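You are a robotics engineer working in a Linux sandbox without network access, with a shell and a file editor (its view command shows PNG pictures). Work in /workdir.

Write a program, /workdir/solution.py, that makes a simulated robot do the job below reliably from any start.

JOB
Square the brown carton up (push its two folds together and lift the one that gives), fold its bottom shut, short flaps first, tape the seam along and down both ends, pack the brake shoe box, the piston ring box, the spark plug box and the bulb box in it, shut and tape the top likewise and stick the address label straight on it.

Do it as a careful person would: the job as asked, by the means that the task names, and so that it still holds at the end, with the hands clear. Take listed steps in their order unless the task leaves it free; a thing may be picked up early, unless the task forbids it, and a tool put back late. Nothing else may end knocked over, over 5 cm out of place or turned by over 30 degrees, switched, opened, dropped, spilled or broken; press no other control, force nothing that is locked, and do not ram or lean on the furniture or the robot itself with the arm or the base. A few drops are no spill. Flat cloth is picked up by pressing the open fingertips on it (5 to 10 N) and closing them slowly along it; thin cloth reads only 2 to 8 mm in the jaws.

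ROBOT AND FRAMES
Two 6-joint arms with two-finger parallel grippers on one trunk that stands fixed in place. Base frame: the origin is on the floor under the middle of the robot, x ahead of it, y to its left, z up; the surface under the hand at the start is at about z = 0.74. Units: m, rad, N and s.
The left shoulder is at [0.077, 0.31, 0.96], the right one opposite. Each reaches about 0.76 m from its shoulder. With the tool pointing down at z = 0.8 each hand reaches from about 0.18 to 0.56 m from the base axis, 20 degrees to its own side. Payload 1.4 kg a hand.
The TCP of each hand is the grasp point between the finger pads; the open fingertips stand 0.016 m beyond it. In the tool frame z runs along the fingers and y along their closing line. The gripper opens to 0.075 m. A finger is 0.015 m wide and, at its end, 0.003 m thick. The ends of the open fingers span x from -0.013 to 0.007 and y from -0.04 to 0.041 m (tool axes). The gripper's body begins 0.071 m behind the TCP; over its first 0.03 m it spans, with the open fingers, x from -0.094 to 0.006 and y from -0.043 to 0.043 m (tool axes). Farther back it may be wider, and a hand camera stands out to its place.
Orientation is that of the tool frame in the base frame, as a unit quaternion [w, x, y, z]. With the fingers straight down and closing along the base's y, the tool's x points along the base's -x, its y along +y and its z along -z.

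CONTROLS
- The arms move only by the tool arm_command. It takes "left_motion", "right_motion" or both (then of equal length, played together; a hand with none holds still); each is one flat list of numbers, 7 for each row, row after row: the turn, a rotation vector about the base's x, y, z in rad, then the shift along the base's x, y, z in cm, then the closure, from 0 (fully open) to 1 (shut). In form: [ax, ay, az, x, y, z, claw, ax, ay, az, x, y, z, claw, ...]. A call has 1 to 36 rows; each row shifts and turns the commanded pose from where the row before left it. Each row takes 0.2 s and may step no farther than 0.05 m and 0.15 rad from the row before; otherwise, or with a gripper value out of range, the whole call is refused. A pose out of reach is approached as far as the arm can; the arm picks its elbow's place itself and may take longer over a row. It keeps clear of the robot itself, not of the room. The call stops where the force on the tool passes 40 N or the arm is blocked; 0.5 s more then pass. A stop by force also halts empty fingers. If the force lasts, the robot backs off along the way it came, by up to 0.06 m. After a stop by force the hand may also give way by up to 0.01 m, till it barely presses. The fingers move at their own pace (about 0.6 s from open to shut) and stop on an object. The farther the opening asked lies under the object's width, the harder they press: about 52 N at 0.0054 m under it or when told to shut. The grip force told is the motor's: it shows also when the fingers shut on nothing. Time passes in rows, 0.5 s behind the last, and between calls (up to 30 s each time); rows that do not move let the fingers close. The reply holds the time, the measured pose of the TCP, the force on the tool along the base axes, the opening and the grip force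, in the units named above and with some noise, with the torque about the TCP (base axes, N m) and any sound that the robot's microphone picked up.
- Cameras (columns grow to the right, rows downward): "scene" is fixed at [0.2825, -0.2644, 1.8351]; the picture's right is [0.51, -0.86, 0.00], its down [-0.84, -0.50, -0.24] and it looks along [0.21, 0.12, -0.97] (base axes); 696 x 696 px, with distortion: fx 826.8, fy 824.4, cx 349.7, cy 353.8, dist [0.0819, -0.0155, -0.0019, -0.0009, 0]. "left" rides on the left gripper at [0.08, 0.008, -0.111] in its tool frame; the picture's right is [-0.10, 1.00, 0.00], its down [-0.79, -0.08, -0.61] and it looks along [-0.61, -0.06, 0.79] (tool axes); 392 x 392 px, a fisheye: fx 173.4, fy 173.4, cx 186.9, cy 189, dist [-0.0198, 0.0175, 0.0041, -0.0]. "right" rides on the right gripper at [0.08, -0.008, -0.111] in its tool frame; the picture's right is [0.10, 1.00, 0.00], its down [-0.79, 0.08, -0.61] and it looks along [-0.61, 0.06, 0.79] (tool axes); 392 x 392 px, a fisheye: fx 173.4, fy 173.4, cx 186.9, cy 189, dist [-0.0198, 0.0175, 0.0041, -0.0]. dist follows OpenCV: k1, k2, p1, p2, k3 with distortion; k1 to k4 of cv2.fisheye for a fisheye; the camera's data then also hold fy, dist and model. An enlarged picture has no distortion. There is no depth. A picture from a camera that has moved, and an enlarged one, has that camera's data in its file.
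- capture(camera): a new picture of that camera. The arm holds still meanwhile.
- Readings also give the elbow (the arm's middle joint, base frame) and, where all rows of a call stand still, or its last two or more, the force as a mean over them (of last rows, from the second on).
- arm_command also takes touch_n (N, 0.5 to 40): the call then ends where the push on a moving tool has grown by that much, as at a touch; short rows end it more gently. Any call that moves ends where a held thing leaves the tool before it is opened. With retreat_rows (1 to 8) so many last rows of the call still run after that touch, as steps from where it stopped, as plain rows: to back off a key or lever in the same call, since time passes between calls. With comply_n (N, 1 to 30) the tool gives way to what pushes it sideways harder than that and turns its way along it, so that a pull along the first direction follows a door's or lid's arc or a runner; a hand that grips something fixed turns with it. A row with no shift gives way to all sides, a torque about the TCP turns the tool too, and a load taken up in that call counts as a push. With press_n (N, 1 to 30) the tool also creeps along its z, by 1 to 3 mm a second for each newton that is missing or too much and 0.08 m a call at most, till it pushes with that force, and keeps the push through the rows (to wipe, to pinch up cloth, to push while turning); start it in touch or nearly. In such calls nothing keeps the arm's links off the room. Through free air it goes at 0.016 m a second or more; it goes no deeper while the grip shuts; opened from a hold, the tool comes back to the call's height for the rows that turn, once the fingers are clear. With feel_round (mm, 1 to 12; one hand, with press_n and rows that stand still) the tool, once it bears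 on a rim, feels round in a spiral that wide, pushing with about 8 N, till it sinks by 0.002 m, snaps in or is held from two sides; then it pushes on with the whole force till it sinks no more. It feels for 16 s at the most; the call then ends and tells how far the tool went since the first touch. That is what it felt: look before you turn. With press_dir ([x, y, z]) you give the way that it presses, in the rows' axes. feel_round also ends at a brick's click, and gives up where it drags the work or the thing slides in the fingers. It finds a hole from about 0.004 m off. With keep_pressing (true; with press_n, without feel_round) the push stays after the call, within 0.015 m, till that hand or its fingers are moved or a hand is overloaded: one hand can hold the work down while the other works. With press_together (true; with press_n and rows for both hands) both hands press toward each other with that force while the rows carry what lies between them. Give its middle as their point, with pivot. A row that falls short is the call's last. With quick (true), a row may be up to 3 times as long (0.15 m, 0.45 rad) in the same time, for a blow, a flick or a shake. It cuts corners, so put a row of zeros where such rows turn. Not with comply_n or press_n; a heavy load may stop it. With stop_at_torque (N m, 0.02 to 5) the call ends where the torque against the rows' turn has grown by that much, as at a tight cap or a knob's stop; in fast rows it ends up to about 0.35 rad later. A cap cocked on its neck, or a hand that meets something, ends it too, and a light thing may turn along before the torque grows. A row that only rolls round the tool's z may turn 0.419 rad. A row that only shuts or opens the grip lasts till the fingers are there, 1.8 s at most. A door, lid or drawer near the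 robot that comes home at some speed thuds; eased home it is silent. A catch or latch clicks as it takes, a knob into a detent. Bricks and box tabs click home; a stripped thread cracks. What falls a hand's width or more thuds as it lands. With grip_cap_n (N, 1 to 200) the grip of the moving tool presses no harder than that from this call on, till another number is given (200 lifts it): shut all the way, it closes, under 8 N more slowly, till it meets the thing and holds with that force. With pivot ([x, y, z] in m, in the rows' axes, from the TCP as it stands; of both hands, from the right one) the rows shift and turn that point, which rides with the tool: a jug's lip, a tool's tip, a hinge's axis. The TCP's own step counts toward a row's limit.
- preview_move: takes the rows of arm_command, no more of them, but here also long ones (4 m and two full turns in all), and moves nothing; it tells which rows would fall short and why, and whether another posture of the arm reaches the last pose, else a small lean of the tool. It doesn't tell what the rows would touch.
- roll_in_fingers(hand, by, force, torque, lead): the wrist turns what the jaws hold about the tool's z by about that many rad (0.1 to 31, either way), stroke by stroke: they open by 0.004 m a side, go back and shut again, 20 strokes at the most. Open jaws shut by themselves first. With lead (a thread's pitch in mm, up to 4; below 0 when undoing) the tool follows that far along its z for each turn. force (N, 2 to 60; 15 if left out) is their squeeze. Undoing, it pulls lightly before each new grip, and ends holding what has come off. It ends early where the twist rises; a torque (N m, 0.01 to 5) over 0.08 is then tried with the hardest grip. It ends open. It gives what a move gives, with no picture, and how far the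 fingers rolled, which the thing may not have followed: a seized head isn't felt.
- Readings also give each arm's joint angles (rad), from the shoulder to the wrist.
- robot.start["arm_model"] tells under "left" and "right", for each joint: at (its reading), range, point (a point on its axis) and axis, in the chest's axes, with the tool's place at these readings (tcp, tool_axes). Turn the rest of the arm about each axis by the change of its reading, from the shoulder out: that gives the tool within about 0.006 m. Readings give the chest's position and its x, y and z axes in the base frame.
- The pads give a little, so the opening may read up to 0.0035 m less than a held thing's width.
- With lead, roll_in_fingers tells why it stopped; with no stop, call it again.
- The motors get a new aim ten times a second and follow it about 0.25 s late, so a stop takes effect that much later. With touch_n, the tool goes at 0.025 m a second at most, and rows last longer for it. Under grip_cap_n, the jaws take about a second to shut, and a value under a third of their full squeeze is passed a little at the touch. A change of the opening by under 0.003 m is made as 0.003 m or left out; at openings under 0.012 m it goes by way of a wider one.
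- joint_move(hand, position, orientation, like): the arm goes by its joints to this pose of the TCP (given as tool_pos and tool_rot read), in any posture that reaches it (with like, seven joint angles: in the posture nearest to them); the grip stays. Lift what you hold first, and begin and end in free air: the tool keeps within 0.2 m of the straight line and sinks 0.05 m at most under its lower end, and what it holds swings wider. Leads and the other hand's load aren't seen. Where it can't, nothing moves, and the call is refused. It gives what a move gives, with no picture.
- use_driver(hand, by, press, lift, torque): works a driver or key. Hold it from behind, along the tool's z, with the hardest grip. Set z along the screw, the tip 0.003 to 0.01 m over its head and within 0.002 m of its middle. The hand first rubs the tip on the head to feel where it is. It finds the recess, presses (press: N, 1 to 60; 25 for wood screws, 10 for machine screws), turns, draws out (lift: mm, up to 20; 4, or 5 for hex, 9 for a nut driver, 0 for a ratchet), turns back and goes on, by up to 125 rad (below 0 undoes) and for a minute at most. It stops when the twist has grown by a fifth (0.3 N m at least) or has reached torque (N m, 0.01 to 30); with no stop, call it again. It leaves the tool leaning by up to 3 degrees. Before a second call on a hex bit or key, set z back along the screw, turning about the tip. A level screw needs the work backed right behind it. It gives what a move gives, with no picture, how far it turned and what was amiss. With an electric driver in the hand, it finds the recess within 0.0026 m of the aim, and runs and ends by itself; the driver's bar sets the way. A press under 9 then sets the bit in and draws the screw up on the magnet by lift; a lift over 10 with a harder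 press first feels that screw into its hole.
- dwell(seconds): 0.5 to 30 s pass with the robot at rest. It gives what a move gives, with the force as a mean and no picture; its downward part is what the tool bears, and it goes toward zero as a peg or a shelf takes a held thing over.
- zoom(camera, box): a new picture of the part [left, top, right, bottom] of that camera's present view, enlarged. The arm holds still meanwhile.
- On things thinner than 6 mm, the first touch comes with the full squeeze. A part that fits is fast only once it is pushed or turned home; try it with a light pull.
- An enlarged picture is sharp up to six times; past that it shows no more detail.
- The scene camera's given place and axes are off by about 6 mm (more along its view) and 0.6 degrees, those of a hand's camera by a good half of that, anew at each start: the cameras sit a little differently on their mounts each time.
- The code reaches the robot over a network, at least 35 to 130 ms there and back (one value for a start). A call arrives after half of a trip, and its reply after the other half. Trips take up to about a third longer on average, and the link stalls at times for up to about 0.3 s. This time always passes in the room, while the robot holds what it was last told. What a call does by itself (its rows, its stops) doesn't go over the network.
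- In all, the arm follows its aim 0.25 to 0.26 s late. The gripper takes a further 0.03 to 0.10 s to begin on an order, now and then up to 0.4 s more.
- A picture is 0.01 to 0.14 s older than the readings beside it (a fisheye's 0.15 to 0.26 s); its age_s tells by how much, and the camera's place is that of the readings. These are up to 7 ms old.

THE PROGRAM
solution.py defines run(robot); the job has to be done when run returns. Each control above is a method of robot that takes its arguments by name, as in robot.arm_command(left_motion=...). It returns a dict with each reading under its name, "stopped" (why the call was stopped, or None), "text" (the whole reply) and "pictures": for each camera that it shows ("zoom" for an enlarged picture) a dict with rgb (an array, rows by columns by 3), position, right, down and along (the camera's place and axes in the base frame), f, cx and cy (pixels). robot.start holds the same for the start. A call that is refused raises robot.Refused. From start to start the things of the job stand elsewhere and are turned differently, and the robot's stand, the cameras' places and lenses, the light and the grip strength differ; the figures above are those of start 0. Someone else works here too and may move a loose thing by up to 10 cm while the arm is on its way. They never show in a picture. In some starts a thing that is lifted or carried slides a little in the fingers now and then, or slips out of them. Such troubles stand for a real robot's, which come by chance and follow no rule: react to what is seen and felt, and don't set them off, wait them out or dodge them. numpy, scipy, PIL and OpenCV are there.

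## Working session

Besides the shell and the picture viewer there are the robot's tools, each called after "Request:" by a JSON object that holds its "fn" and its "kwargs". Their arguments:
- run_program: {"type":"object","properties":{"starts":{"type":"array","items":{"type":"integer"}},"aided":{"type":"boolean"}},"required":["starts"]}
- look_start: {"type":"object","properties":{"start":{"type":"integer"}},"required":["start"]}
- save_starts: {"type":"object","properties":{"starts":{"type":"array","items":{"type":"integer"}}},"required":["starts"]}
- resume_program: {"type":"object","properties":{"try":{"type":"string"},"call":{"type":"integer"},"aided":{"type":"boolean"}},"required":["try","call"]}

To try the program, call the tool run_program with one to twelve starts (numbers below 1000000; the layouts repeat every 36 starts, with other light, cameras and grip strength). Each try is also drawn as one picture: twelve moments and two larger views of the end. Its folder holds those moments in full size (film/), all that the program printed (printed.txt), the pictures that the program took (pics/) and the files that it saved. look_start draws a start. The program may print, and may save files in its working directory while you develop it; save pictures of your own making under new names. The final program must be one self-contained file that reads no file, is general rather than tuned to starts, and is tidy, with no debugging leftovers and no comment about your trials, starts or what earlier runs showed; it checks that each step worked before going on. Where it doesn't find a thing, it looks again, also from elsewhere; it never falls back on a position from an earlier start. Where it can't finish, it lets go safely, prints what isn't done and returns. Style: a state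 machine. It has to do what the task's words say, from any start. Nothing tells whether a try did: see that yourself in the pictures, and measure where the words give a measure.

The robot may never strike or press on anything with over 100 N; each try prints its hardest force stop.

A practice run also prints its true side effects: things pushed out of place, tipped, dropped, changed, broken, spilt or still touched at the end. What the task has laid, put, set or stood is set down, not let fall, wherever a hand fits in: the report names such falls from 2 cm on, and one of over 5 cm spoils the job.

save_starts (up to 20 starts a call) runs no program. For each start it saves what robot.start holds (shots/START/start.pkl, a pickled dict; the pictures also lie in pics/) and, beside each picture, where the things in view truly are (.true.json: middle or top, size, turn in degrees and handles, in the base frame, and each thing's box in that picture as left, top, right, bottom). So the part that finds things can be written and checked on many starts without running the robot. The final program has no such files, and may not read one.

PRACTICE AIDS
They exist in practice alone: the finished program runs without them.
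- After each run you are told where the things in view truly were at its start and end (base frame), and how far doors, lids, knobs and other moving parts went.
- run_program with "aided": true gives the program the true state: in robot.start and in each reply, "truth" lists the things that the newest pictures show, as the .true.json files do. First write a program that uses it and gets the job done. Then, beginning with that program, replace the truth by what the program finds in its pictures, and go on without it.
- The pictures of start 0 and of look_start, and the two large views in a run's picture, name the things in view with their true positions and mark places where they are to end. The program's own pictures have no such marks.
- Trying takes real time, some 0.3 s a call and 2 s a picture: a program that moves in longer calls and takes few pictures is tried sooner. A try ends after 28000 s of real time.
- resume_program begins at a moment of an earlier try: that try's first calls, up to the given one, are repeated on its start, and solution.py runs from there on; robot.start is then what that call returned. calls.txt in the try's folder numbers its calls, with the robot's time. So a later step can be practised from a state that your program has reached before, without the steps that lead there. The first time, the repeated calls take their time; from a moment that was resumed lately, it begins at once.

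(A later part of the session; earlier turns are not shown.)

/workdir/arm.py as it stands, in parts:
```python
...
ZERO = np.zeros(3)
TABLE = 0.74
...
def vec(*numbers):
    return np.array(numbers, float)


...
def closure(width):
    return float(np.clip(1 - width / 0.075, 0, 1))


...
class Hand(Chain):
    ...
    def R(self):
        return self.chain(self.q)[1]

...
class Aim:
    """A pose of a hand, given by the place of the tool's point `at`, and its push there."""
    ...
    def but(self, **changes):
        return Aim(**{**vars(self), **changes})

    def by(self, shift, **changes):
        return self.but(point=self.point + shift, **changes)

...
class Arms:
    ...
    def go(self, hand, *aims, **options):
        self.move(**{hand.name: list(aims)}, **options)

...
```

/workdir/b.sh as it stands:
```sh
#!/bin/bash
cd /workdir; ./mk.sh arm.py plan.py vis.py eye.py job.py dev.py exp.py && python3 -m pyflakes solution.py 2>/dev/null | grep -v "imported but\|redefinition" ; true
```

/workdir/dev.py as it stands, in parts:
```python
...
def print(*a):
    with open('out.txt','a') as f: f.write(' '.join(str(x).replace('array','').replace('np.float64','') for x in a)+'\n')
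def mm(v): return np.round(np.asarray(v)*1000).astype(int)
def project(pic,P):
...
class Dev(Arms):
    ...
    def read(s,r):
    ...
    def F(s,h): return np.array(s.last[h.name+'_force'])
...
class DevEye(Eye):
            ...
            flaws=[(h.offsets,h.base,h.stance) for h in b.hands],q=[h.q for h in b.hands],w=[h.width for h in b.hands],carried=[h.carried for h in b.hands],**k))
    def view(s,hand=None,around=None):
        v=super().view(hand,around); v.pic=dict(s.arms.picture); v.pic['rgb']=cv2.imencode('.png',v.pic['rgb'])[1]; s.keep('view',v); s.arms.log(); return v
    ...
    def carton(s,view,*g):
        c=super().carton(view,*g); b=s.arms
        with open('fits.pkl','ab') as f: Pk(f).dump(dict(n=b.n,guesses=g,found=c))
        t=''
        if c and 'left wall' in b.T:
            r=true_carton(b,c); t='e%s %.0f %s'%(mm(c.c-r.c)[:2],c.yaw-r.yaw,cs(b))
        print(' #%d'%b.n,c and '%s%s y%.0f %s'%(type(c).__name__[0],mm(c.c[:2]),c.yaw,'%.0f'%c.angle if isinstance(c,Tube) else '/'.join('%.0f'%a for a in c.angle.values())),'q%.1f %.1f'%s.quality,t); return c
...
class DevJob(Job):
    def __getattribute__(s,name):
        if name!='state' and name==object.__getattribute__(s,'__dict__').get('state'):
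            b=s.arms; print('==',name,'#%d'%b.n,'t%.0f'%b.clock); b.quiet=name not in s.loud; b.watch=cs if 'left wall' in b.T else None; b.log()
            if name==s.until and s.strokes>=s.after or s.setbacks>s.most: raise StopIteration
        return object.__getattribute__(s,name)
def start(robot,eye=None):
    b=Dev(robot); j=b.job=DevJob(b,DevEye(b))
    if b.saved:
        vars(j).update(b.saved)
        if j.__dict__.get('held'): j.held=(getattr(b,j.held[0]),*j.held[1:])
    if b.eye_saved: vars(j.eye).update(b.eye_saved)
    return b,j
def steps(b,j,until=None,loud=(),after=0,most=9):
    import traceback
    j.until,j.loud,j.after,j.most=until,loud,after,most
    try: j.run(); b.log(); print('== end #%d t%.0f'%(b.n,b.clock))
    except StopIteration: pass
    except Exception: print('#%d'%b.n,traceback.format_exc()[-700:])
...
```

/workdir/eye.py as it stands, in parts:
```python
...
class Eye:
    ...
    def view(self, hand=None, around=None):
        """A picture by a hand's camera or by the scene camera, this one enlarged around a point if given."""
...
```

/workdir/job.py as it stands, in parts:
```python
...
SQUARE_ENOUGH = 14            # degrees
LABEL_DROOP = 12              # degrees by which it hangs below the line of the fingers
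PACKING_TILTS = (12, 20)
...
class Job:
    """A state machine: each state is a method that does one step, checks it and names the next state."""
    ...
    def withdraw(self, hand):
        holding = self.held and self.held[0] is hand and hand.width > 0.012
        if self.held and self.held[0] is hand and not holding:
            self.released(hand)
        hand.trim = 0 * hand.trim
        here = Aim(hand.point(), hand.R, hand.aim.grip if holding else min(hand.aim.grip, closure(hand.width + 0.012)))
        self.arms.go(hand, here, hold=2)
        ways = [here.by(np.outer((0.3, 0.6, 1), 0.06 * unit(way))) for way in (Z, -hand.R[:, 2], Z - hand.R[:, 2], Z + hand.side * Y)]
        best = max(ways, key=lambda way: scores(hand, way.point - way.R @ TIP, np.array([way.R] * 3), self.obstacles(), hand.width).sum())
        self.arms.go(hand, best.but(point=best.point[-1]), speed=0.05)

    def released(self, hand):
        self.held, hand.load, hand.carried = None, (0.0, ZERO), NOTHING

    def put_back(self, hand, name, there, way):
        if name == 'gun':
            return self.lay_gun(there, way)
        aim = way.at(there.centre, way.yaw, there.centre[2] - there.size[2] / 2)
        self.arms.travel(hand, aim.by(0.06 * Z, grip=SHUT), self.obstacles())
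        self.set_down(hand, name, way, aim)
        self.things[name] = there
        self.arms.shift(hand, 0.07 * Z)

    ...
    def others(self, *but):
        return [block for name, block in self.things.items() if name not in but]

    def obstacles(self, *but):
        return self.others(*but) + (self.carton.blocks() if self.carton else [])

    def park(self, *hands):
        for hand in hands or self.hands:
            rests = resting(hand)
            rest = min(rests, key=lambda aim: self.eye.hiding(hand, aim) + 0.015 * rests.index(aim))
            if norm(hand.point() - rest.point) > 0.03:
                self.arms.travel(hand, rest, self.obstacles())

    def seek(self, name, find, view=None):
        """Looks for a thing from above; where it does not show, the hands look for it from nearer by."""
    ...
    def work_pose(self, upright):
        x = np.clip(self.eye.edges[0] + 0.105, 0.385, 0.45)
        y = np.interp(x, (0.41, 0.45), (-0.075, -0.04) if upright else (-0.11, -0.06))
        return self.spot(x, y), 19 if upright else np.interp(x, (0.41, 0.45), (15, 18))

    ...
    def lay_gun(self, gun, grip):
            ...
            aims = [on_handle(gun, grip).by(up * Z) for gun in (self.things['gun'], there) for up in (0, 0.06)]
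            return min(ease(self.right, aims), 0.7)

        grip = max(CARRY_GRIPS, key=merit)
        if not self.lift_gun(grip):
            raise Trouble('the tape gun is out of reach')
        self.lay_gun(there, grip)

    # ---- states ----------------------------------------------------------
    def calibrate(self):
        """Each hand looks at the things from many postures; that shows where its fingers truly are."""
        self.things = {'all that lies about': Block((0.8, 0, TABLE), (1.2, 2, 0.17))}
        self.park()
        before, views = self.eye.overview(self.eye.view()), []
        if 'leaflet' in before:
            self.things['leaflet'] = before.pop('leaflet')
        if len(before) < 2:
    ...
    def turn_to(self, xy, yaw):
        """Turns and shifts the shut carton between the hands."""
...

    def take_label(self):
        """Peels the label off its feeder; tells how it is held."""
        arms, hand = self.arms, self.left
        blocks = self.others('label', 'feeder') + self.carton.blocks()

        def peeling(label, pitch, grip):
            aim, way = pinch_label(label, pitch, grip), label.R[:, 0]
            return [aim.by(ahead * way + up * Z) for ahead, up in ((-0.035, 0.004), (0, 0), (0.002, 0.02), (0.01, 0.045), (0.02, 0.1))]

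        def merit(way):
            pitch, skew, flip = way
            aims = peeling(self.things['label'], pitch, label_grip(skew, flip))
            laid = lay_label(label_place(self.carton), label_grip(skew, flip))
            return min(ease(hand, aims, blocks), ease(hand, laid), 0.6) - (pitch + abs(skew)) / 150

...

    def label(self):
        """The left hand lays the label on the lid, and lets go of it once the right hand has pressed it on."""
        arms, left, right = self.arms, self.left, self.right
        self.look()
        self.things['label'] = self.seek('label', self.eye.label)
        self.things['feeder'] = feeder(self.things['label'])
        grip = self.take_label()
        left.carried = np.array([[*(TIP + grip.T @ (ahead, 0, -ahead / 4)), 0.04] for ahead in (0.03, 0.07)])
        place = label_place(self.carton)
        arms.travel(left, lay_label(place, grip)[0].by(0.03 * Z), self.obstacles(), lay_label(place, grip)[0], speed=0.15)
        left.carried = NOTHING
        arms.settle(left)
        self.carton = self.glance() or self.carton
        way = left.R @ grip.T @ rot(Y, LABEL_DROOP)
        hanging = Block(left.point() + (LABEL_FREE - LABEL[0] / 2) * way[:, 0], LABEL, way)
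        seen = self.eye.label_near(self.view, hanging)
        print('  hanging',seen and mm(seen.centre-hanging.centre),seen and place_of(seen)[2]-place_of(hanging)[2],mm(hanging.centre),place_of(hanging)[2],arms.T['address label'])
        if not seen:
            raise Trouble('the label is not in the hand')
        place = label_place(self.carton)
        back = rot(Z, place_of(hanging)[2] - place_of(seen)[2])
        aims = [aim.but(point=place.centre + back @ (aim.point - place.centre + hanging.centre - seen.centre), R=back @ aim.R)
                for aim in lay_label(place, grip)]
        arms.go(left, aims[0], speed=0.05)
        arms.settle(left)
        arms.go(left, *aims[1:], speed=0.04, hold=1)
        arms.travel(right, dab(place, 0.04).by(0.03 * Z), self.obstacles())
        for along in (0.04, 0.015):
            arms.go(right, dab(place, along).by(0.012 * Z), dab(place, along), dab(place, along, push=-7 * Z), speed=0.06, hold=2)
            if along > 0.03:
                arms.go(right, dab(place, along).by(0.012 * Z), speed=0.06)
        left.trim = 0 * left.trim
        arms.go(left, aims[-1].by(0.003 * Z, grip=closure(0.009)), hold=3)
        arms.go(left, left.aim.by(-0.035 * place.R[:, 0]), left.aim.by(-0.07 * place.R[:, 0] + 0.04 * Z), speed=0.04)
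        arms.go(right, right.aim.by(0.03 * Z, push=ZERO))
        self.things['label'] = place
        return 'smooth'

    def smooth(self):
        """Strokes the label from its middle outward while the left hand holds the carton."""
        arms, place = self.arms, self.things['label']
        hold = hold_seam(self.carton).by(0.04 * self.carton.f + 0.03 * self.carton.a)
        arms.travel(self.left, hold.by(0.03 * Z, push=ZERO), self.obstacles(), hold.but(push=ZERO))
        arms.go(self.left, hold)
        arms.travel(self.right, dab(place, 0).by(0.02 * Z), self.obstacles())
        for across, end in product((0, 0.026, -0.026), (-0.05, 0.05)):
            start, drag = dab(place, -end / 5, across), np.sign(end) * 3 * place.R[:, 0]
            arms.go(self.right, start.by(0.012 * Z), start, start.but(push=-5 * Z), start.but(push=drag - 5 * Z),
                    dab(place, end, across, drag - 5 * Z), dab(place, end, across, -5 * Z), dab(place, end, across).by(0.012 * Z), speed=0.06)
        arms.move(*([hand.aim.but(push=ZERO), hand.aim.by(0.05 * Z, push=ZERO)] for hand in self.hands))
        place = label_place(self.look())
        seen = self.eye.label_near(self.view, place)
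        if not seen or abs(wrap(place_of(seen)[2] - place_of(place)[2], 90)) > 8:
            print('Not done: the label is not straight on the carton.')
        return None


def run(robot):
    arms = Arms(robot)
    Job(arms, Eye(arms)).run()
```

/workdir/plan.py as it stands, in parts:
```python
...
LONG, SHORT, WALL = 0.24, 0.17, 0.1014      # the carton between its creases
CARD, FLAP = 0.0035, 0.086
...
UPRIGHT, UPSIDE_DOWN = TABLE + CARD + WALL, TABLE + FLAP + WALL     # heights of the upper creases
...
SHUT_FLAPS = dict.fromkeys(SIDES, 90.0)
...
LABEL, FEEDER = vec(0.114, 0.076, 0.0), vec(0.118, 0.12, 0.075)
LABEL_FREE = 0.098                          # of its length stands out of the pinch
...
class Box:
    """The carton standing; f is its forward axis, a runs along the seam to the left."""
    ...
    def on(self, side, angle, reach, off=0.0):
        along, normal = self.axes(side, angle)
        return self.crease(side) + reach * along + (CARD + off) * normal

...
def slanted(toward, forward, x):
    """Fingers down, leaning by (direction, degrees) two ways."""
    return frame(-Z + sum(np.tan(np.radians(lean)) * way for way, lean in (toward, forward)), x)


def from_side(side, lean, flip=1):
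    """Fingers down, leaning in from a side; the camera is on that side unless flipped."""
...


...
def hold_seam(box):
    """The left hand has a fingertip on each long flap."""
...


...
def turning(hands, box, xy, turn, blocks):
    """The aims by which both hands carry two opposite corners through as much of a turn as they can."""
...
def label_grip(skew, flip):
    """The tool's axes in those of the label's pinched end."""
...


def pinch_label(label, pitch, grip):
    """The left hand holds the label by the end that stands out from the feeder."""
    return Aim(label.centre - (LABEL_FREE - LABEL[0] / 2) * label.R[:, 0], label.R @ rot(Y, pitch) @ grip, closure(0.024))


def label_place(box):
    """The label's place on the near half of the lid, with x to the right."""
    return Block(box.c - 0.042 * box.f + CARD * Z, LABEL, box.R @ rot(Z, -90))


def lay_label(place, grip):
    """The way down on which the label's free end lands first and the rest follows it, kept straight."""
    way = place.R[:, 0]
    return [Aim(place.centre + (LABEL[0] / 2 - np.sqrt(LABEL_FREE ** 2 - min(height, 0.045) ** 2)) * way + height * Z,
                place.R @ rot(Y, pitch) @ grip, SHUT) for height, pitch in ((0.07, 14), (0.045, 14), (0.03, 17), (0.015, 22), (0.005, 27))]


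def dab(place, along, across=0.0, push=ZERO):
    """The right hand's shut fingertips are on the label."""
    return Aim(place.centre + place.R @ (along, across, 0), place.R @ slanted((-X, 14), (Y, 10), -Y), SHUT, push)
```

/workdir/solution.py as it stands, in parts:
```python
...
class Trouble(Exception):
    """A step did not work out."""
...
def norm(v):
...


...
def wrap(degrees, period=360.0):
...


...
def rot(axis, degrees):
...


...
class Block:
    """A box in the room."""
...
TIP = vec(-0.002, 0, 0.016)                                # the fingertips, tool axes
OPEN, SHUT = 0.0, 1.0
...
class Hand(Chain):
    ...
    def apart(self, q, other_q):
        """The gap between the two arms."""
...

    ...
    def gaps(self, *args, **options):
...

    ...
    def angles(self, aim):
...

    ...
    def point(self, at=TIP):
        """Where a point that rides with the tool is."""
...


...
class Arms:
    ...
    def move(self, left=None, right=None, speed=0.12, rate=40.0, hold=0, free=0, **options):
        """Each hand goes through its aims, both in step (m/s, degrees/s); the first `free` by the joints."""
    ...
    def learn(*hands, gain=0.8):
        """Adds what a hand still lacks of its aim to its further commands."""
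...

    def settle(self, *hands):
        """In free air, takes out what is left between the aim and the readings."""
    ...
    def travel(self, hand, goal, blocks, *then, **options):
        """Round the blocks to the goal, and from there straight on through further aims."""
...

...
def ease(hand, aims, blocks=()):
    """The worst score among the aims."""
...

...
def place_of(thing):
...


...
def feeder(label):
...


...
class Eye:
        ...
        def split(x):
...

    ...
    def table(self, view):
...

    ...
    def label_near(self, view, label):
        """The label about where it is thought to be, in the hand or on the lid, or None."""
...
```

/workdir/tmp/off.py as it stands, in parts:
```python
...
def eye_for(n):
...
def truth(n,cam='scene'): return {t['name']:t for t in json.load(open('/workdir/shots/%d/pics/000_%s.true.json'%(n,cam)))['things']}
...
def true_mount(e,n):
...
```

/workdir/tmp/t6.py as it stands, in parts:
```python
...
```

View /workdir/tmp/a.png

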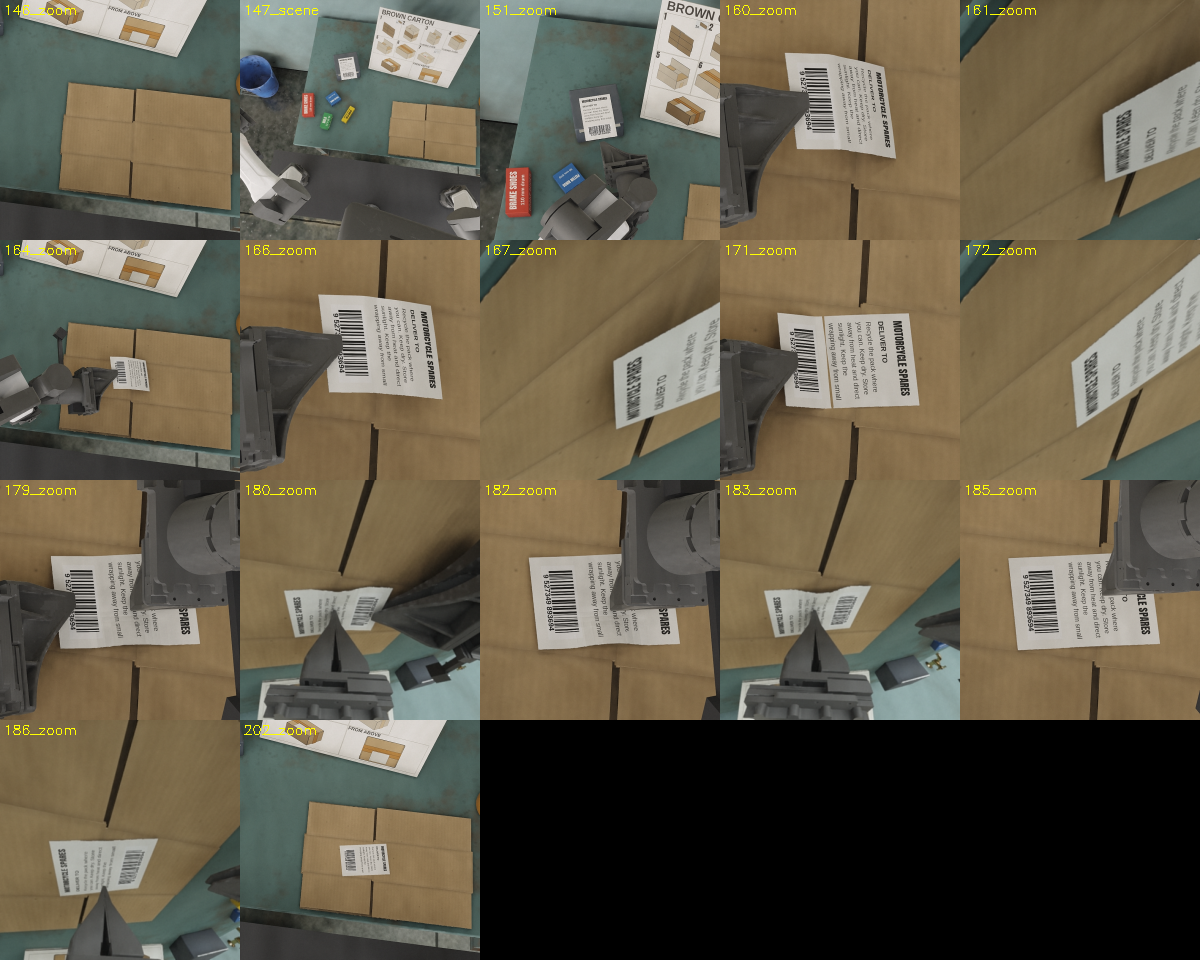

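```bash
cd /workdir && cat > exp.py <<'E'
def run(robot):
    b,j=start(robot); j.until=None; j.loud=(); j.most=9
    def lab(b):
        t=b.T['address label']; c=b.T['back top flap']; return '%s y%s t%s z%s'%(mm(np.array(t['centre'])-c['centre']),t['yaw'],t['tilt'],t['foot_top_z'])
    b.watch=lab
    flat=j.carton; B=Box((0.492,-0.31),0,TABLE+0.009,SHUT_FLAPS); B.blocks=lambda:[]
    def look():
        j.park(); glance(); j.carton=B; return B
    def glance():
        j.view=j.eye.view(around=B.c+0.03*Z); return B
    j.look,j.glance=look,glance
    j.state='x'; j.look=look
    log=b.log; b.log=lambda:None
    j.label(); P=j.things['label']; r=b.right; print('laid',lab(b)); b.look(P.centre,0.1); print(lab(b))
    def drag(a0,a1,f):
        s=dab(P,a0); d=np.sign(a1-a0)*0.8*f*P.R[:,0]
        b.go(r,s.by(0.012*Z),s,s.but(push=-f*Z),s.but(push=d-f*Z),dab(P,a1,0,d-f*Z),dab(P,a1,0,-f*Z),dab(P,a1).by(0.015*Z),speed=0.06); print('drag',a0,a1,f,lab(b))
    def press(a0,f,t):
        s=dab(P,a0); b.go(r,s.by(0.012*Z),s,s.but(push=-f*Z),speed=0.06,hold=t); F=b.F(r); b.go(r,s,s.by(0.015*Z),speed=0.06); print('press',a0,f,F.round(),lab(b))
    hold=Aim(vec(0.36,-0.16,0.749),from_side(Y,37),closure(0.045),push=-15*Z)
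    b.go(b.left,hold.by(0.04*Z,push=ZERO),hold.but(push=ZERO),hold)
    drag(0.04,0.025,3); drag(0.025,0.04,3)
    for a in (0.038,0,-0.038): press(a,6,3)
    drag(0.01,-0.01,3); drag(-0.01,0.01,3); drag(0.01,-0.02,6)
    for a in (0.038,0,-0.038): press(a,16,10)
    drag(0.01,-0.01,3); drag(-0.01,0.01,3); drag(0.01,-0.02,6); drag(-0.02,0.02,10)
    b.look(P.centre,0.1)
E
./b.sh
```

```text
(no output)
```

Request:
{"fn": "resume_program", "kwargs": {"try": "098_start30", "call": 117, "aided": true}}

```text
start 30: the program ran to its end; ended at 338 s after 51 calls; force stops 0; side effects: spares carton left is still touched; picture: runs/102_start30/film.png
truly, at the start (base frame, m): brown carton middle [0.356, -0.175, 0.742], turned -90.0 degrees; brake shoe box middle [0.348, 0.115, 0.758], turned -28.0 degrees; brown carton inside top [0.311, -0.175, 0.828], turned -90.0 degrees; piston ring box middle [0.462, 0.242, 0.75], turned 135.0 degrees; spark plug box middle [0.394, 0.001, 0.752], turned -131.0 degrees; bulb box middle [0.5, 0.029, 0.759], turned 31.0 degrees; address label middle [0.605, 0.187, 0.815], turned -73.0 degrees; brown carton left bottom flap middle [0.266, -0.14, 0.749], turned to 0.0 degrees (shut 90.0, open 0.0); brown carton left wall middle [0.356, -0.14, 0.749], turned to 2.0 degrees (shut 90.0, open 0.0); brown carton front bottom flap middle [0.262, -0.176, 0.742], turned to 0.0 degrees (shut 90.0, open 0.0); brown carton left top flap middle [0.446, -0.139, 0.749], turned to 0.0 degrees (shut 90.0, open 0.0); brown carton front top flap middle [0.45, -0.174, 0.742], turned to 0.0 degrees (shut 90.0, open 0.0); brown carton back bottom flap middle [0.263, -0.345, 0.752], turned to 0.0 degrees (shut 90.0, open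 0.0); brown carton back wall middle [0.357, -0.345, 0.752], turned to 178.0 degrees (shut 90.0, open 0.0); brown carton back top flap middle [0.451, -0.344, 0.752], turned to 0.0 degrees (shut 90.0, open 0.0)
truly, at the end (base frame, m): brake shoe box middle [0.409, 0.357, 0.758], turned 10.0 degrees; brown carton inside top [0.313, -0.175, 0.828], turned -90.0 degrees; piston ring box middle [0.462, 0.242, 0.75], turned 135.0 degrees; spark plug box middle [0.388, 0.157, 0.752], turned 157.0 degrees; bulb box middle [0.338, 0.256, 0.759], turned -8.0 degrees; address label middle [0.449, -0.313, 0.753], turned 179.0 degrees; brown carton left wall middle [0.357, -0.14, 0.748], turned to 2.0 degrees (shut 90.0, open 0.0); brown carton back top flap middle [0.452, -0.345, 0.751], turned to 0.4 degrees (shut 90.0, open 0.0); brown carton left top flap middle [0.447, -0.14, 0.748], turned to 0.1 degrees (shut 90.0, open 0.0); brown carton back wall middle [0.358, -0.345, 0.752], turned to 178.0 degrees (shut 90.0, open 0.0); brown carton left bottom flap middle [0.267, -0.141, 0.748], turned to 0.0 degrees (shut 90.0, open 0.0); brown carton front top flap middle [0.451, -0.175, 0.742], turned to 0.2 degrees (shut 90.0, open 0.0); brown carton front bottom flap middle [0.263, -0.176, 0.742], turned to 0.0 degrees (shut 90.0, open 0.0); brown carton back bottom flap middle [0.264, -0.346, 0.752], turned to 0.0 degrees (shut 90.0, open 0.0); red tape gun middle [0.506, -0.544, 0.769], turned 3.0 degrees; leaflet middle [0.72, -0.134, 0.873], turned -98.0 degrees
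truly, parts that move: brown carton left bottom flap turns from 90 (shut) to 0 (open) degrees: 0 at the start, 0 to 0 on the way, 0 at the end; brown carton left wall turns from 90 (shut) to 0 (open) degrees: 2 at the start, 2 to 2 on the way, 2 at the end; brown carton front bottom flap turns from 90 (shut) to 0 (open) degrees: 0 at the start, 0 to 0 on the way, 0 at the end; brown carton left top flap turns from 90 (shut) to 0 (open) degrees: 0 at the start, 0 to 0.3 on the way, 0.1 at the end; brown carton front top flap turns from 90 (shut) to 0 (open) degrees: 0 at the start, 0 to 0.2 on the way, 0.2 at the end; brown carton back bottom flap turns from 90 (shut) to 0 (open) degrees: 0 at the start, 0 to 0 on the way, 0 at the end; brown carton back wall turns from 90 (shut) to 0 (open) degrees: 178 at the start, 178 to 178 on the way, 178 at the end; brown carton back top flap turns from 90 (shut) to 0 (open) degrees: 0 at the start, 0 to 0.5 on the way, 0.4 at the end
```

```bash
cd /workdir && cat runs/102*/out.txt runs/102*/printed.txt| cut -c1-150; grep -h -i "stick\|glue\|stuck" runs/102*/calls.txt | head -3
```

```text
resumed 098_start30 118 square dt 0.00 d 0.008
  hanging [ 3 -2  0] 1.022199734901477 [ 451 -317  810] -89.78043949435374 {'name': 'address label', 'centre': [0.454, -0.317, 0.807], 'size': [0.076,
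laid [-3 32  3] y180.0 t0 z[0.753, 0.756]
[-3 32  3] y180.0 t0 z[0.753, 0.756]
drag 0.04 0.025 3 [-3 32  3] y180.0 t0 z[0.753, 0.755]
drag 0.025 0.04 3 [-3 32  3] y180.0 t0 z[0.753, 0.755]
press 0.038 6 [ 1. -1.  8.] [-3 32  3] y180.0 t0 z[0.753, 0.755]
press 0 6 [-0. -1.  8.] [-3 32  3] y180.0 t0 z[0.753, 0.755]
press -0.038 6 [ 0. -1.  7.] [-3 32  2] y180.0 t0 z[0.753, 0.754]
drag 0.01 -0.01 3 [-3 32  2] y180.0 t0 z[0.753, 0.754]
drag -0.01 0.01 3 [-3 32  2] y180.0 t0 z[0.753, 0.754]
drag 0.01 -0.02 6 [-3 32  2] y180.0 t0 z[0.753, 0.754]
press 0.038 16 [ 1.  0. 17.] [-3 32  2] y180.0 t0 z[0.753, 0.754]
press 0 16 [-3. -0. 20.] [-3 32  2] y180.0 t0 z[0.753, 0.754]
press -0.038 16 [-0. -1. 19.] [-3 32  2] y180.0 t0 z[0.753, 0.754]
drag 0.01 -0.01 3 [-3 32  2] y180.0 t0 z[0.753, 0.754]
drag -0.01 0.01 3 [-3 32  2] y180.0 t0 z[0.753, 0.754]
drag 0.01 -0.02 6 [-3 32  2] y180.0 t0 z[0.753, 0.754]
drag -0.02 0.02 10 [-3 32  2] y179.0 t0 z[0.753, 0.754]
```

```bash
cd /workdir && python3 - <<'E'
s=open('job.py').read()
s=s.replace('''        holding = self.held and self.held[0] is hand and hand.width > 0.012
''','''        holding = self.held and self.held[0] is hand and (hand.width > 0.012 or self.held[1] == 'label')
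''')
s=s.replace('''            return self.lay_gun(there, way)
''','''            return self.lay_gun(there, way)
        if name == 'label':
            return self.return_label(there, way)
''')
a=s.index("    def take_label(self):"); b=s.index("    def smooth(self):")
s=s[:a]+'''    def label(self):
        """The left hand lays the label on the lid, and lets go of it once the right hand has pressed it on."""
        arms, left, right = self.arms, self.left, self.right
        self.look()
        home, grip = self.take_label()
        hover = lay_label(label_place(self.carton), grip)[0]
        arms.travel(left, hover.by(0.035 * Z), self.obstacles(), speed=0.15)
        arms.go(left, hover, speed=0.04)
        arms.settle(left)
        self.carton = self.glance() or self.carton
        way = left.R @ grip.T @ rot(Y, LABEL_DROOP)
        hanging = Block(left.point() + (LABEL_FREE - LABEL[0] / 2) * way[:, 0], LABEL, way)
        seen = self.eye.label_near(self.view, hanging)
        print('  hanging',seen and mm(seen.centre-hanging.centre),seen and '%.0f'%(place_of(seen)[2]-place_of(hanging)[2]))
        if not seen and self.eye.label_near(self.eye.view(around=home.centre), home):
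            self.released(left)
            raise Trouble('the label is still on its feeder')
        place, seen = label_place(self.carton), seen or hanging
        back = rot(Z, place_of(hanging)[2] - place_of(seen)[2])
        aims = [aim.but(point=place.centre + back @ (aim.point - place.centre + hanging.centre - seen.centre), R=back @ aim.R)
                for aim in lay_label(place, grip)]
        arms.go(left, *aims[:2], speed=0.04)
        arms.learn(left)
        self.released(left)
        self.things['label'], self.state = place, 'smooth'
        arms.go(left, *aims[2:], speed=0.04, hold=1)
        arms.travel(right, dab(place, 0.04).by(0.03 * Z), self.obstacles())
        arms.go(right, *dabbing(place, 0.04), dab(place, 0.04).by(0.012 * Z), *dabbing(place, 0.01), speed=0.06, hold=2)
        left.trim = 0 * left.trim
        arms.go(left, aims[-1].by(0.003 * Z, grip=closure(0.009)), hold=3)
        arms.go(left, left.aim.by(-0.035 * place.R[:, 0]), left.aim.by(-0.07 * place.R[:, 0] + 0.04 * Z), speed=0.04)
        arms.go(right, right.aim.by(0.03 * Z, push=ZERO))
        return 'smooth'

'''+s[b:]
a=s.index("    def smooth(self):"); b=s.index("def run(robot):")
s=s[:a]+'''    def smooth(self):
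        """Strokes the label from its middle outward while the left hand holds the carton."""
        arms, place = self.arms, label_place(self.carton)
        hold = hold_seam(self.carton).by(0.045 * self.carton.f + 0.035 * self.carton.a)
        arms.travel(self.left, hold.by(0.03 * Z, push=ZERO), self.obstacles(), hold.but(push=ZERO))
        arms.go(self.left, hold.but(push=-10 * Z))
        arms.travel(self.right, dab(place, 0).by(0.02 * Z), self.obstacles())
        arms.go(self.right, *dabbing(place, -0.038), dab(place, -0.038).by(0.012 * Z), speed=0.06)
        for across, end in product((0, 0.025, -0.025), (-0.048, 0.048)):
            push = np.sign(end) * 3 * place.R[:, 0] - 6 * Z
            arms.go(self.right, *dabbing(place, -end / 5, across), dab(place, end, across, push), dab(place, end, across, -5 * Z),
                    dab(place, end, across).by(0.012 * Z), speed=0.06)
        arms.move(*([hand.aim.but(push=ZERO), hand.aim.by(0.05 * Z, push=ZERO)] for hand in self.hands))
        place = label_place(self.look())
        seen = self.eye.label_near(self.view, place)
        if not seen or abs(wrap(place_of(seen)[2] - place_of(place)[2], 90)) > 8:
            print('Not done: the label is not straight on the carton.')
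        return None


'''+s[b:]
s=s.replace('''    # ---- states ---''','''    # ---- the label ---------------------------------------------------------
    def take_label(self):
        """Peels the label off its feeder; tells where it lay and how it is held."""
        arms, hand = self.arms, self.left
        blocks = self.others('label', 'feeder') + self.carton.blocks()

        def merit(way):
            pitch, skew, flip = way
            grip = label_grip(skew, flip)
            laid = lay_label(label_place(self.carton), grip)
            return min(ease(hand, peeling(label, pitch, grip), blocks), ease(hand, laid), 0.6) - (pitch + abs(skew)) / 150

        now = self.seek('label', self.eye.label)
        for _ in range(3):
            label = now
            self.things.update(label=label, feeder=feeder(label))
            pitch, skew, flip = max(product((10, 15, 20, 25, 30, 36), range(-40, 41, 10), (1, -1)), key=merit)
            grip = label_grip(skew, flip)
            before, pinch, *lifts = peeling(label, pitch, grip)
            arms.travel(hand, before, self.obstacles())
            arms.settle(hand)
            now = self.eye.label_near(self.eye.view(around=label.centre), label) or self.seek('label', self.eye.label)
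            if norm(now.centre - label.centre) < 0.008:
                break
        else:
            raise Trouble('the label does not stay in its place')
        arms.go(hand, pinch, speed=0.04)
        arms.settle(hand)
        hand.trim = 0 * hand.trim
        arms.grip(hand, SHUT, grip_cap_n=200)
        self.held = hand, 'label', self.things.pop('label'), (pitch, grip)
        arms.go(hand, *lifts, speed=0.04)
        hand.carried = np.array([[*(TIP + grip.T @ (ahead, 0, -ahead / 4)), 0.04] for ahead in (0.03, 0.07)])
        return label, grip

    def return_label(self, label, way):
        before, pinch, *lifts = peeling(label, *way)
        self.arms.travel(self.left, lifts[-1], self.obstacles(), speed=0.15)
        self.arms.go(self.left, *lifts[::-1], pinch.but(grip=SHUT), speed=0.04)
        self.released(self.left)
        self.things['label'] = label
        self.arms.grip(self.left, pinch.grip)
        self.arms.go(self.left, before, speed=0.04)

    # ---- states ---''')
s=s.replace("LABEL_DROOP = 12 ","LABEL_DROOP = 15 ")
open('job.py','w').write(s)
s=open('plan.py').read()
a=s.index("def pinch_label("); b=s.index("def label_place(")
s=s[:a]+'''def peeling(label, pitch, grip):
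    """The left hand comes to the end of the label that stands out from the feeder, pinches it and lifts it."""
    way = label.R[:, 0]
    pinch = Aim(label.centre - (LABEL_FREE - LABEL[0] / 2) * way, label.R @ rot(Y, pitch) @ grip, closure(0.024))
    return [pinch.by(0.004 * Z - 0.035 * way), pinch] + [
        pinch.by(ahead * way + up * Z, grip=SHUT) for ahead, up in ((0.002, 0.02), (0.01, 0.045), (0.02, 0.11))]


'''+s[b:]
s=s.replace("((0.07, 14), (0.045, 14), (0.03, 17), (0.015, 22), (0.005, 27))]","\n            ((0.08, 14), (0.065, 14), (0.045, 14), (0.03, 17), (0.015, 22), (0.005, 27))]").replace("for height, pitch in \n","for height, pitch in\n")
s+='''

def dabbing(place, along, across=0.0):
    aim = dab(place, along, across)
    return [aim.by(0.012 * Z), aim, aim.but(push=-7 * Z)]
'''
open('plan.py','w').write(s)
s=open('dev.py').read()
s=s.replace("print('==',name,'#%d'%b.n,'t%.0f'%b.clock)","print('==',name,'#%d'%b.n,'t%.0f'%b.clock,'r%.0f'%((time.time()-T0)/60))").replace("def mm(v)","import time; T0=time.time()\ndef mm(v)",1)
s=s.replace("def view(s,hand=None,around=None):","""def label_near(s,view,label):
        r=super().label_near(view,label); t=s.arms.T.get('address label')
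        print(' #%d label'%s.arms.n,r and mm(r.centre),r and t and 'e%s %.0f'%(mm(r.centre-t['centre']),wrap(place_of(r)[2]-t['yaw']-90,180))); return r
    def view(s,hand=None,around=None):""")
open('dev.py','w').write(s)
E
cat > exp.py <<'E'
def run(robot):
    b,j=start(robot); steps(b,j,until=None,most=4,loud=())
E
./b.sh; python3 -c "import ast;ast.parse(open('solution.py').read())"; python3 -m pyflakes solution.py 2>&1 | head; cat > tmp/t12.py <<'E'
from t6 import *
import job
for n in (3,7,15,26,35,17):
    e=eye_for(n); true_mount(e,n); v=e.view(); e.table(v); j=Job(e.arms,e); t=truth(n).get('address label')
    L=Block(t['centre'],LABEL,rot(Z,wrap(t['yaw']+90,180))); j.things={'label':L,'feeder':feeder(L)}
    box=j.carton=Box(*j.work_pose(True),UPRIGHT,SHUT_FLAPS); P=label_place(box); l,r=j.hands
    def merit(way):
        pitch,skew,flip=way; grip=label_grip(skew,flip)
        return min(ease(l,peeling(L,pitch,grip),box.blocks()),ease(l,lay_label(P,grip)),0.6)-(pitch+abs(skew))/150
    w=max(product((10,15,20,25,30,36),range(-40,41,10),(1,-1)),key=merit); g=label_grip(*w[1:]); last=lay_label(P,g)[-1]
    hold=hold_seam(box).by(0.045*box.f+0.035*box.a)
    print(n,w,'%.2f'%merit(w),'lay gap',mm(l.gaps(l.angles(last),box.blocks(),0,alone=True)),'apart',mm(l.apart(l.angles(last),r.angles(dab(P,0.01)))),mm(l.apart(l.angles(hold),r.angles(dab(P,-0.048,0.025)))),'ease %.1f %.1f'%(ease(r,[dab(P,a,c) for a in (-.048,.048) for c in (-.025,.025)]),ease(l,[hold])))
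E
cd tmp; python3 t12.py
```

```text
python3.13: No module named pyflakes
3 (30, 0, -1) 0.40 lay gap 0 apart 55 6 ease 1.1 1.1
7 (10, 0, -1) 0.53 lay gap 0 apart 55 6 ease 1.1 1.1
15 (25, -30, -1) -0.07 lay gap -9 apart 49 6 ease 1.1 1.1
26 (30, -30, -1) 0.16 lay gap -9 apart 49 6 ease 1.1 1.1
35 (25, -20, -1) 0.30 lay gap -9 apart 52 6 ease 1.1 1.1
17 (25, 0, -1) 0.43 lay gap 0 apart 55 6 ease 1.1 1.1
```

```bash
cd /workdir && python3 - <<'E'
s=open('plan.py').read()
s=s.replace("slanted((-X, 14), (Y, 10), -Y)","slanted((-X, 22), (Y, 10), -Y)")
s=s.replace('''def dab(place''','''def hold_corner(box):
    """The left hand bears on the lid beside the label."""
    return Aim(box.c + 0.105 * box.a + 0.06 * box.f + (CARD + 0.002) * Z, from_side(box.a, 45), closure(0.02), push=-10 * Z)


def dab(place''')
open('plan.py','w').write(s)
E
cat > tmp/t12.py <<'E'
from t6 import *
for n in range(36):
    e=eye_for(n); true_mount(e,n); v=e.view(); e.table(v); j=Job(e.arms,e); t=truth(n).get('address label')
    L=Block(t['centre'],LABEL,rot(Z,wrap(t['yaw']+90,180))); j.things={'label':L,'feeder':feeder(L)}; o=[]
    xy,yaw=j.work_pose(True)
    for k,box in enumerate((Box(xy,yaw,UPRIGHT,SHUT_FLAPS),Box((xy[0],-0.19),10,UPRIGHT,SHUT_FLAPS))):
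        P=label_place(box); l,r=j.hands; lid=Block(box.c-0.055*Z,(SHORT,LONG,0.1),box.R)
        def merit(way):
            pitch,skew,flip=way; grip=label_grip(skew,flip)
            return min(ease(l,peeling(L,pitch,grip),box.blocks()),ease(l,lay_label(P,grip),[lid]),0.5)-(pitch+abs(skew))/150
        w=max(product((10,15,20,25,30,36),range(-20,21,10),(1,-1)),key=merit); g=label_grip(*w[1:]); last=lay_label(P,g)[-1]
        hold=hold_corner(box)
        o.append('%d/%d/%d %.2f'%(*w,merit(w)))
        if n in (3,7): print('apart',mm(l.apart(l.angles(last),r.angles(dab(P,0.01)))),mm(l.apart(l.angles(hold),r.angles(dab(P,-0.048,0.025)))),'ease %.1f %.1f'%(ease(r,[dab(P,a,c) for a in (-.048,.048) for c in (-.025,.025)]),ease(l,[hold])),'turn %.2f'%turning(j.hands,Box(xy,yaw,UPRIGHT,SHUT_FLAPS),box.c[:2],box.yaw-yaw,j.others())[0])
    print(n,*o,end=' | ' if n%3<2 else '\n')
E
cd tmp; python3 t12.py
```

```text
0 15/0/1 0.40 15/0/1 0.40 | 1 20/-10/-1 0.30 10/0/1 0.43 | 2 10/0/1 0.43 10/0/1 0.43
apart 59 36 ease 1.1 1.1 turn 0.76
apart 60 36 ease 1.1 1.1 turn 0.75
3 30/0/-1 0.30 15/0/1 0.40 | 4 10/0/-1 0.43 10/0/1 0.43 | 5 20/0/1 0.37 20/0/1 0.37
6 25/-10/-1 0.15 10/0/1 0.43 | apart 60 36 ease 1.1 1.1 turn 0.76
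apart 60 36 ease 1.1 1.1 turn 0.69
7 10/0/1 0.43 10/0/1 0.43 | 8 20/0/1 0.37 20/0/1 0.37
9 15/0/1 0.40 15/0/1 0.40 | 10 30/0/-1 0.30 10/0/1 0.43 | 11 25/0/1 0.33 10/-10/1 0.37
12 10/0/1 0.43 10/0/1 0.43 | 13 10/0/-1 0.43 10/0/-1 0.43 | 14 10/0/1 0.43 10/0/1 0.43
15 25/-20/-1 -0.26 10/0/1 0.43 | 16 10/0/-1 0.43 10/0/-1 0.43 | 17 25/0/-1 0.33 25/0/-1 0.33
18 10/0/1 0.43 10/0/1 0.43 | 19 15/0/1 0.40 15/0/1 0.40 | 20 15/-10/1 0.33 10/0/1 0.43
21 20/0/-1 0.37 10/0/1 0.43 | 22 36/-10/-1 0.19 10/0/1 0.43 | 23 30/-10/-1 0.23 10/0/1 0.43
24 15/0/-1 0.40 10/0/1 0.43 | 25 30/0/-1 0.30 15/0/1 0.38 | 26 30/-10/-1 -0.02 20/-10/-1 0.24
27 15/0/1 0.40 15/0/1 0.40 | 28 25/0/-1 0.33 10/0/1 0.43 | 29 30/0/-1 0.30 10/0/1 0.43
30 25/-10/-1 0.27 10/0/1 0.43 | 31 20/0/1 0.37 20/0/1 0.37 | 32 36/0/1 -0.17 15/-10/1 0.33
33 30/0/-1 0.30 15/0/1 0.40 | 34 20/0/1 0.37 20/0/1 0.37 | 35 25/-10/-1 -0.25 10/0/1 0.43
```

```bash
cd /workdir && python3 - <<'E'
s=open('job.py').read()
a=s.index("    def take_label(self):"); b=s.index("            before, pinch, *lifts = peeling(label, pitch, grip)\n")
s=s[:a]+'''    def label_way(self, label):
        """The best way to hold the label for both peeling and laying: its merit, the pitch and the grip."""
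        self.things.update(label=label, feeder=feeder(label))
        box, ways = self.carton, []
        blocks, under_lid = self.others('label', 'feeder') + box.blocks(), Block(box.c - 0.055 * Z, (SHORT, LONG, 0.1), box.R)
        for pitch, skew, flip in product((10, 15, 20, 25, 30), range(-20, 21, 10), (1, -1)):
            grip = label_grip(skew, flip)
            merit = min(ease(self.left, peeling(label, pitch, grip), blocks),
                        ease(self.left, lay_label(label_place(box), grip), [under_lid]), 0.5)
            ways.append((merit - (pitch + abs(skew)) / 150, pitch, grip))
        return max(ways, key=lambda way: way[0])

    def take_label(self):
        """Peels the label off its feeder; tells where it lay and how it is held."""
        arms, hand = self.arms, self.left
        now = self.seek('label', self.eye.label)
        if self.label_way(now)[0] < 0.28:
            self.turn_to(vec(self.carton.c[0], -0.19), 10)
        for _ in range(3):
            label = now
            _, pitch, grip = self.label_way(label)
'''+s[b:]
s=s.replace('''        hold = hold_seam(self.carton).by(0.045 * self.carton.f + 0.035 * self.carton.a)
        arms.travel(self.left, hold.by(0.03 * Z, push=ZERO), self.obstacles(), hold.but(push=ZERO))
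        arms.go(self.left, hold.but(push=-10 * Z))
''','''        hold = hold_corner(self.carton)
        arms.travel(self.left, hold.by(0.03 * Z, push=ZERO), self.obstacles())
        arms.go(self.left, hold.but(push=ZERO), hold, speed=0.08)
''')
s=s.replace("# ---- the label ---------------------------------------------------------","# ---- the label -------------------------------------------------------")
open('job.py','w').write(s)
E
./b.sh; cat > und.py <<'E'
import ast,builtins,sys
src=open('solution.py').read(); t=ast.parse(src)
d=set(dir(builtins))
for n in ast.walk(t):
    if isinstance(n,(ast.FunctionDef,ast.ClassDef)): d.add(n.name)
    elif isinstance(n,ast.Name) and isinstance(n.ctx,ast.Store): d.add(n.id)
    elif isinstance(n,ast.arg): d.add(n.arg)
    elif isinstance(n,ast.alias): d.add((n.asname or n.name).split('.')[0])
    elif isinstance(n,ast.ExceptHandler) and n.name: d.add(n.name)
used={n.id for n in ast.walk(t) if isinstance(n,ast.Name) and isinstance(n.ctx,ast.Load)}
print('undefined',used-d)
attrs={n.attr for n in ast.walk(t) if isinstance(n,ast.Attribute)}|used|{n.value for n in ast.walk(t) if isinstance(n,ast.Constant) and isinstance(n.value,str)}
top={x.id for n in t.body if isinstance(n,ast.Assign) for x in ast.walk(n) if isinstance(x,ast.Name) and isinstance(x.ctx,ast.Store)}|{n.name for n in ast.walk(t) if isinstance(n,ast.FunctionDef)}
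if len(sys.argv)>1: print('unused',top-attrs)
E
python3 und.py
```

```text
undefined set()
```

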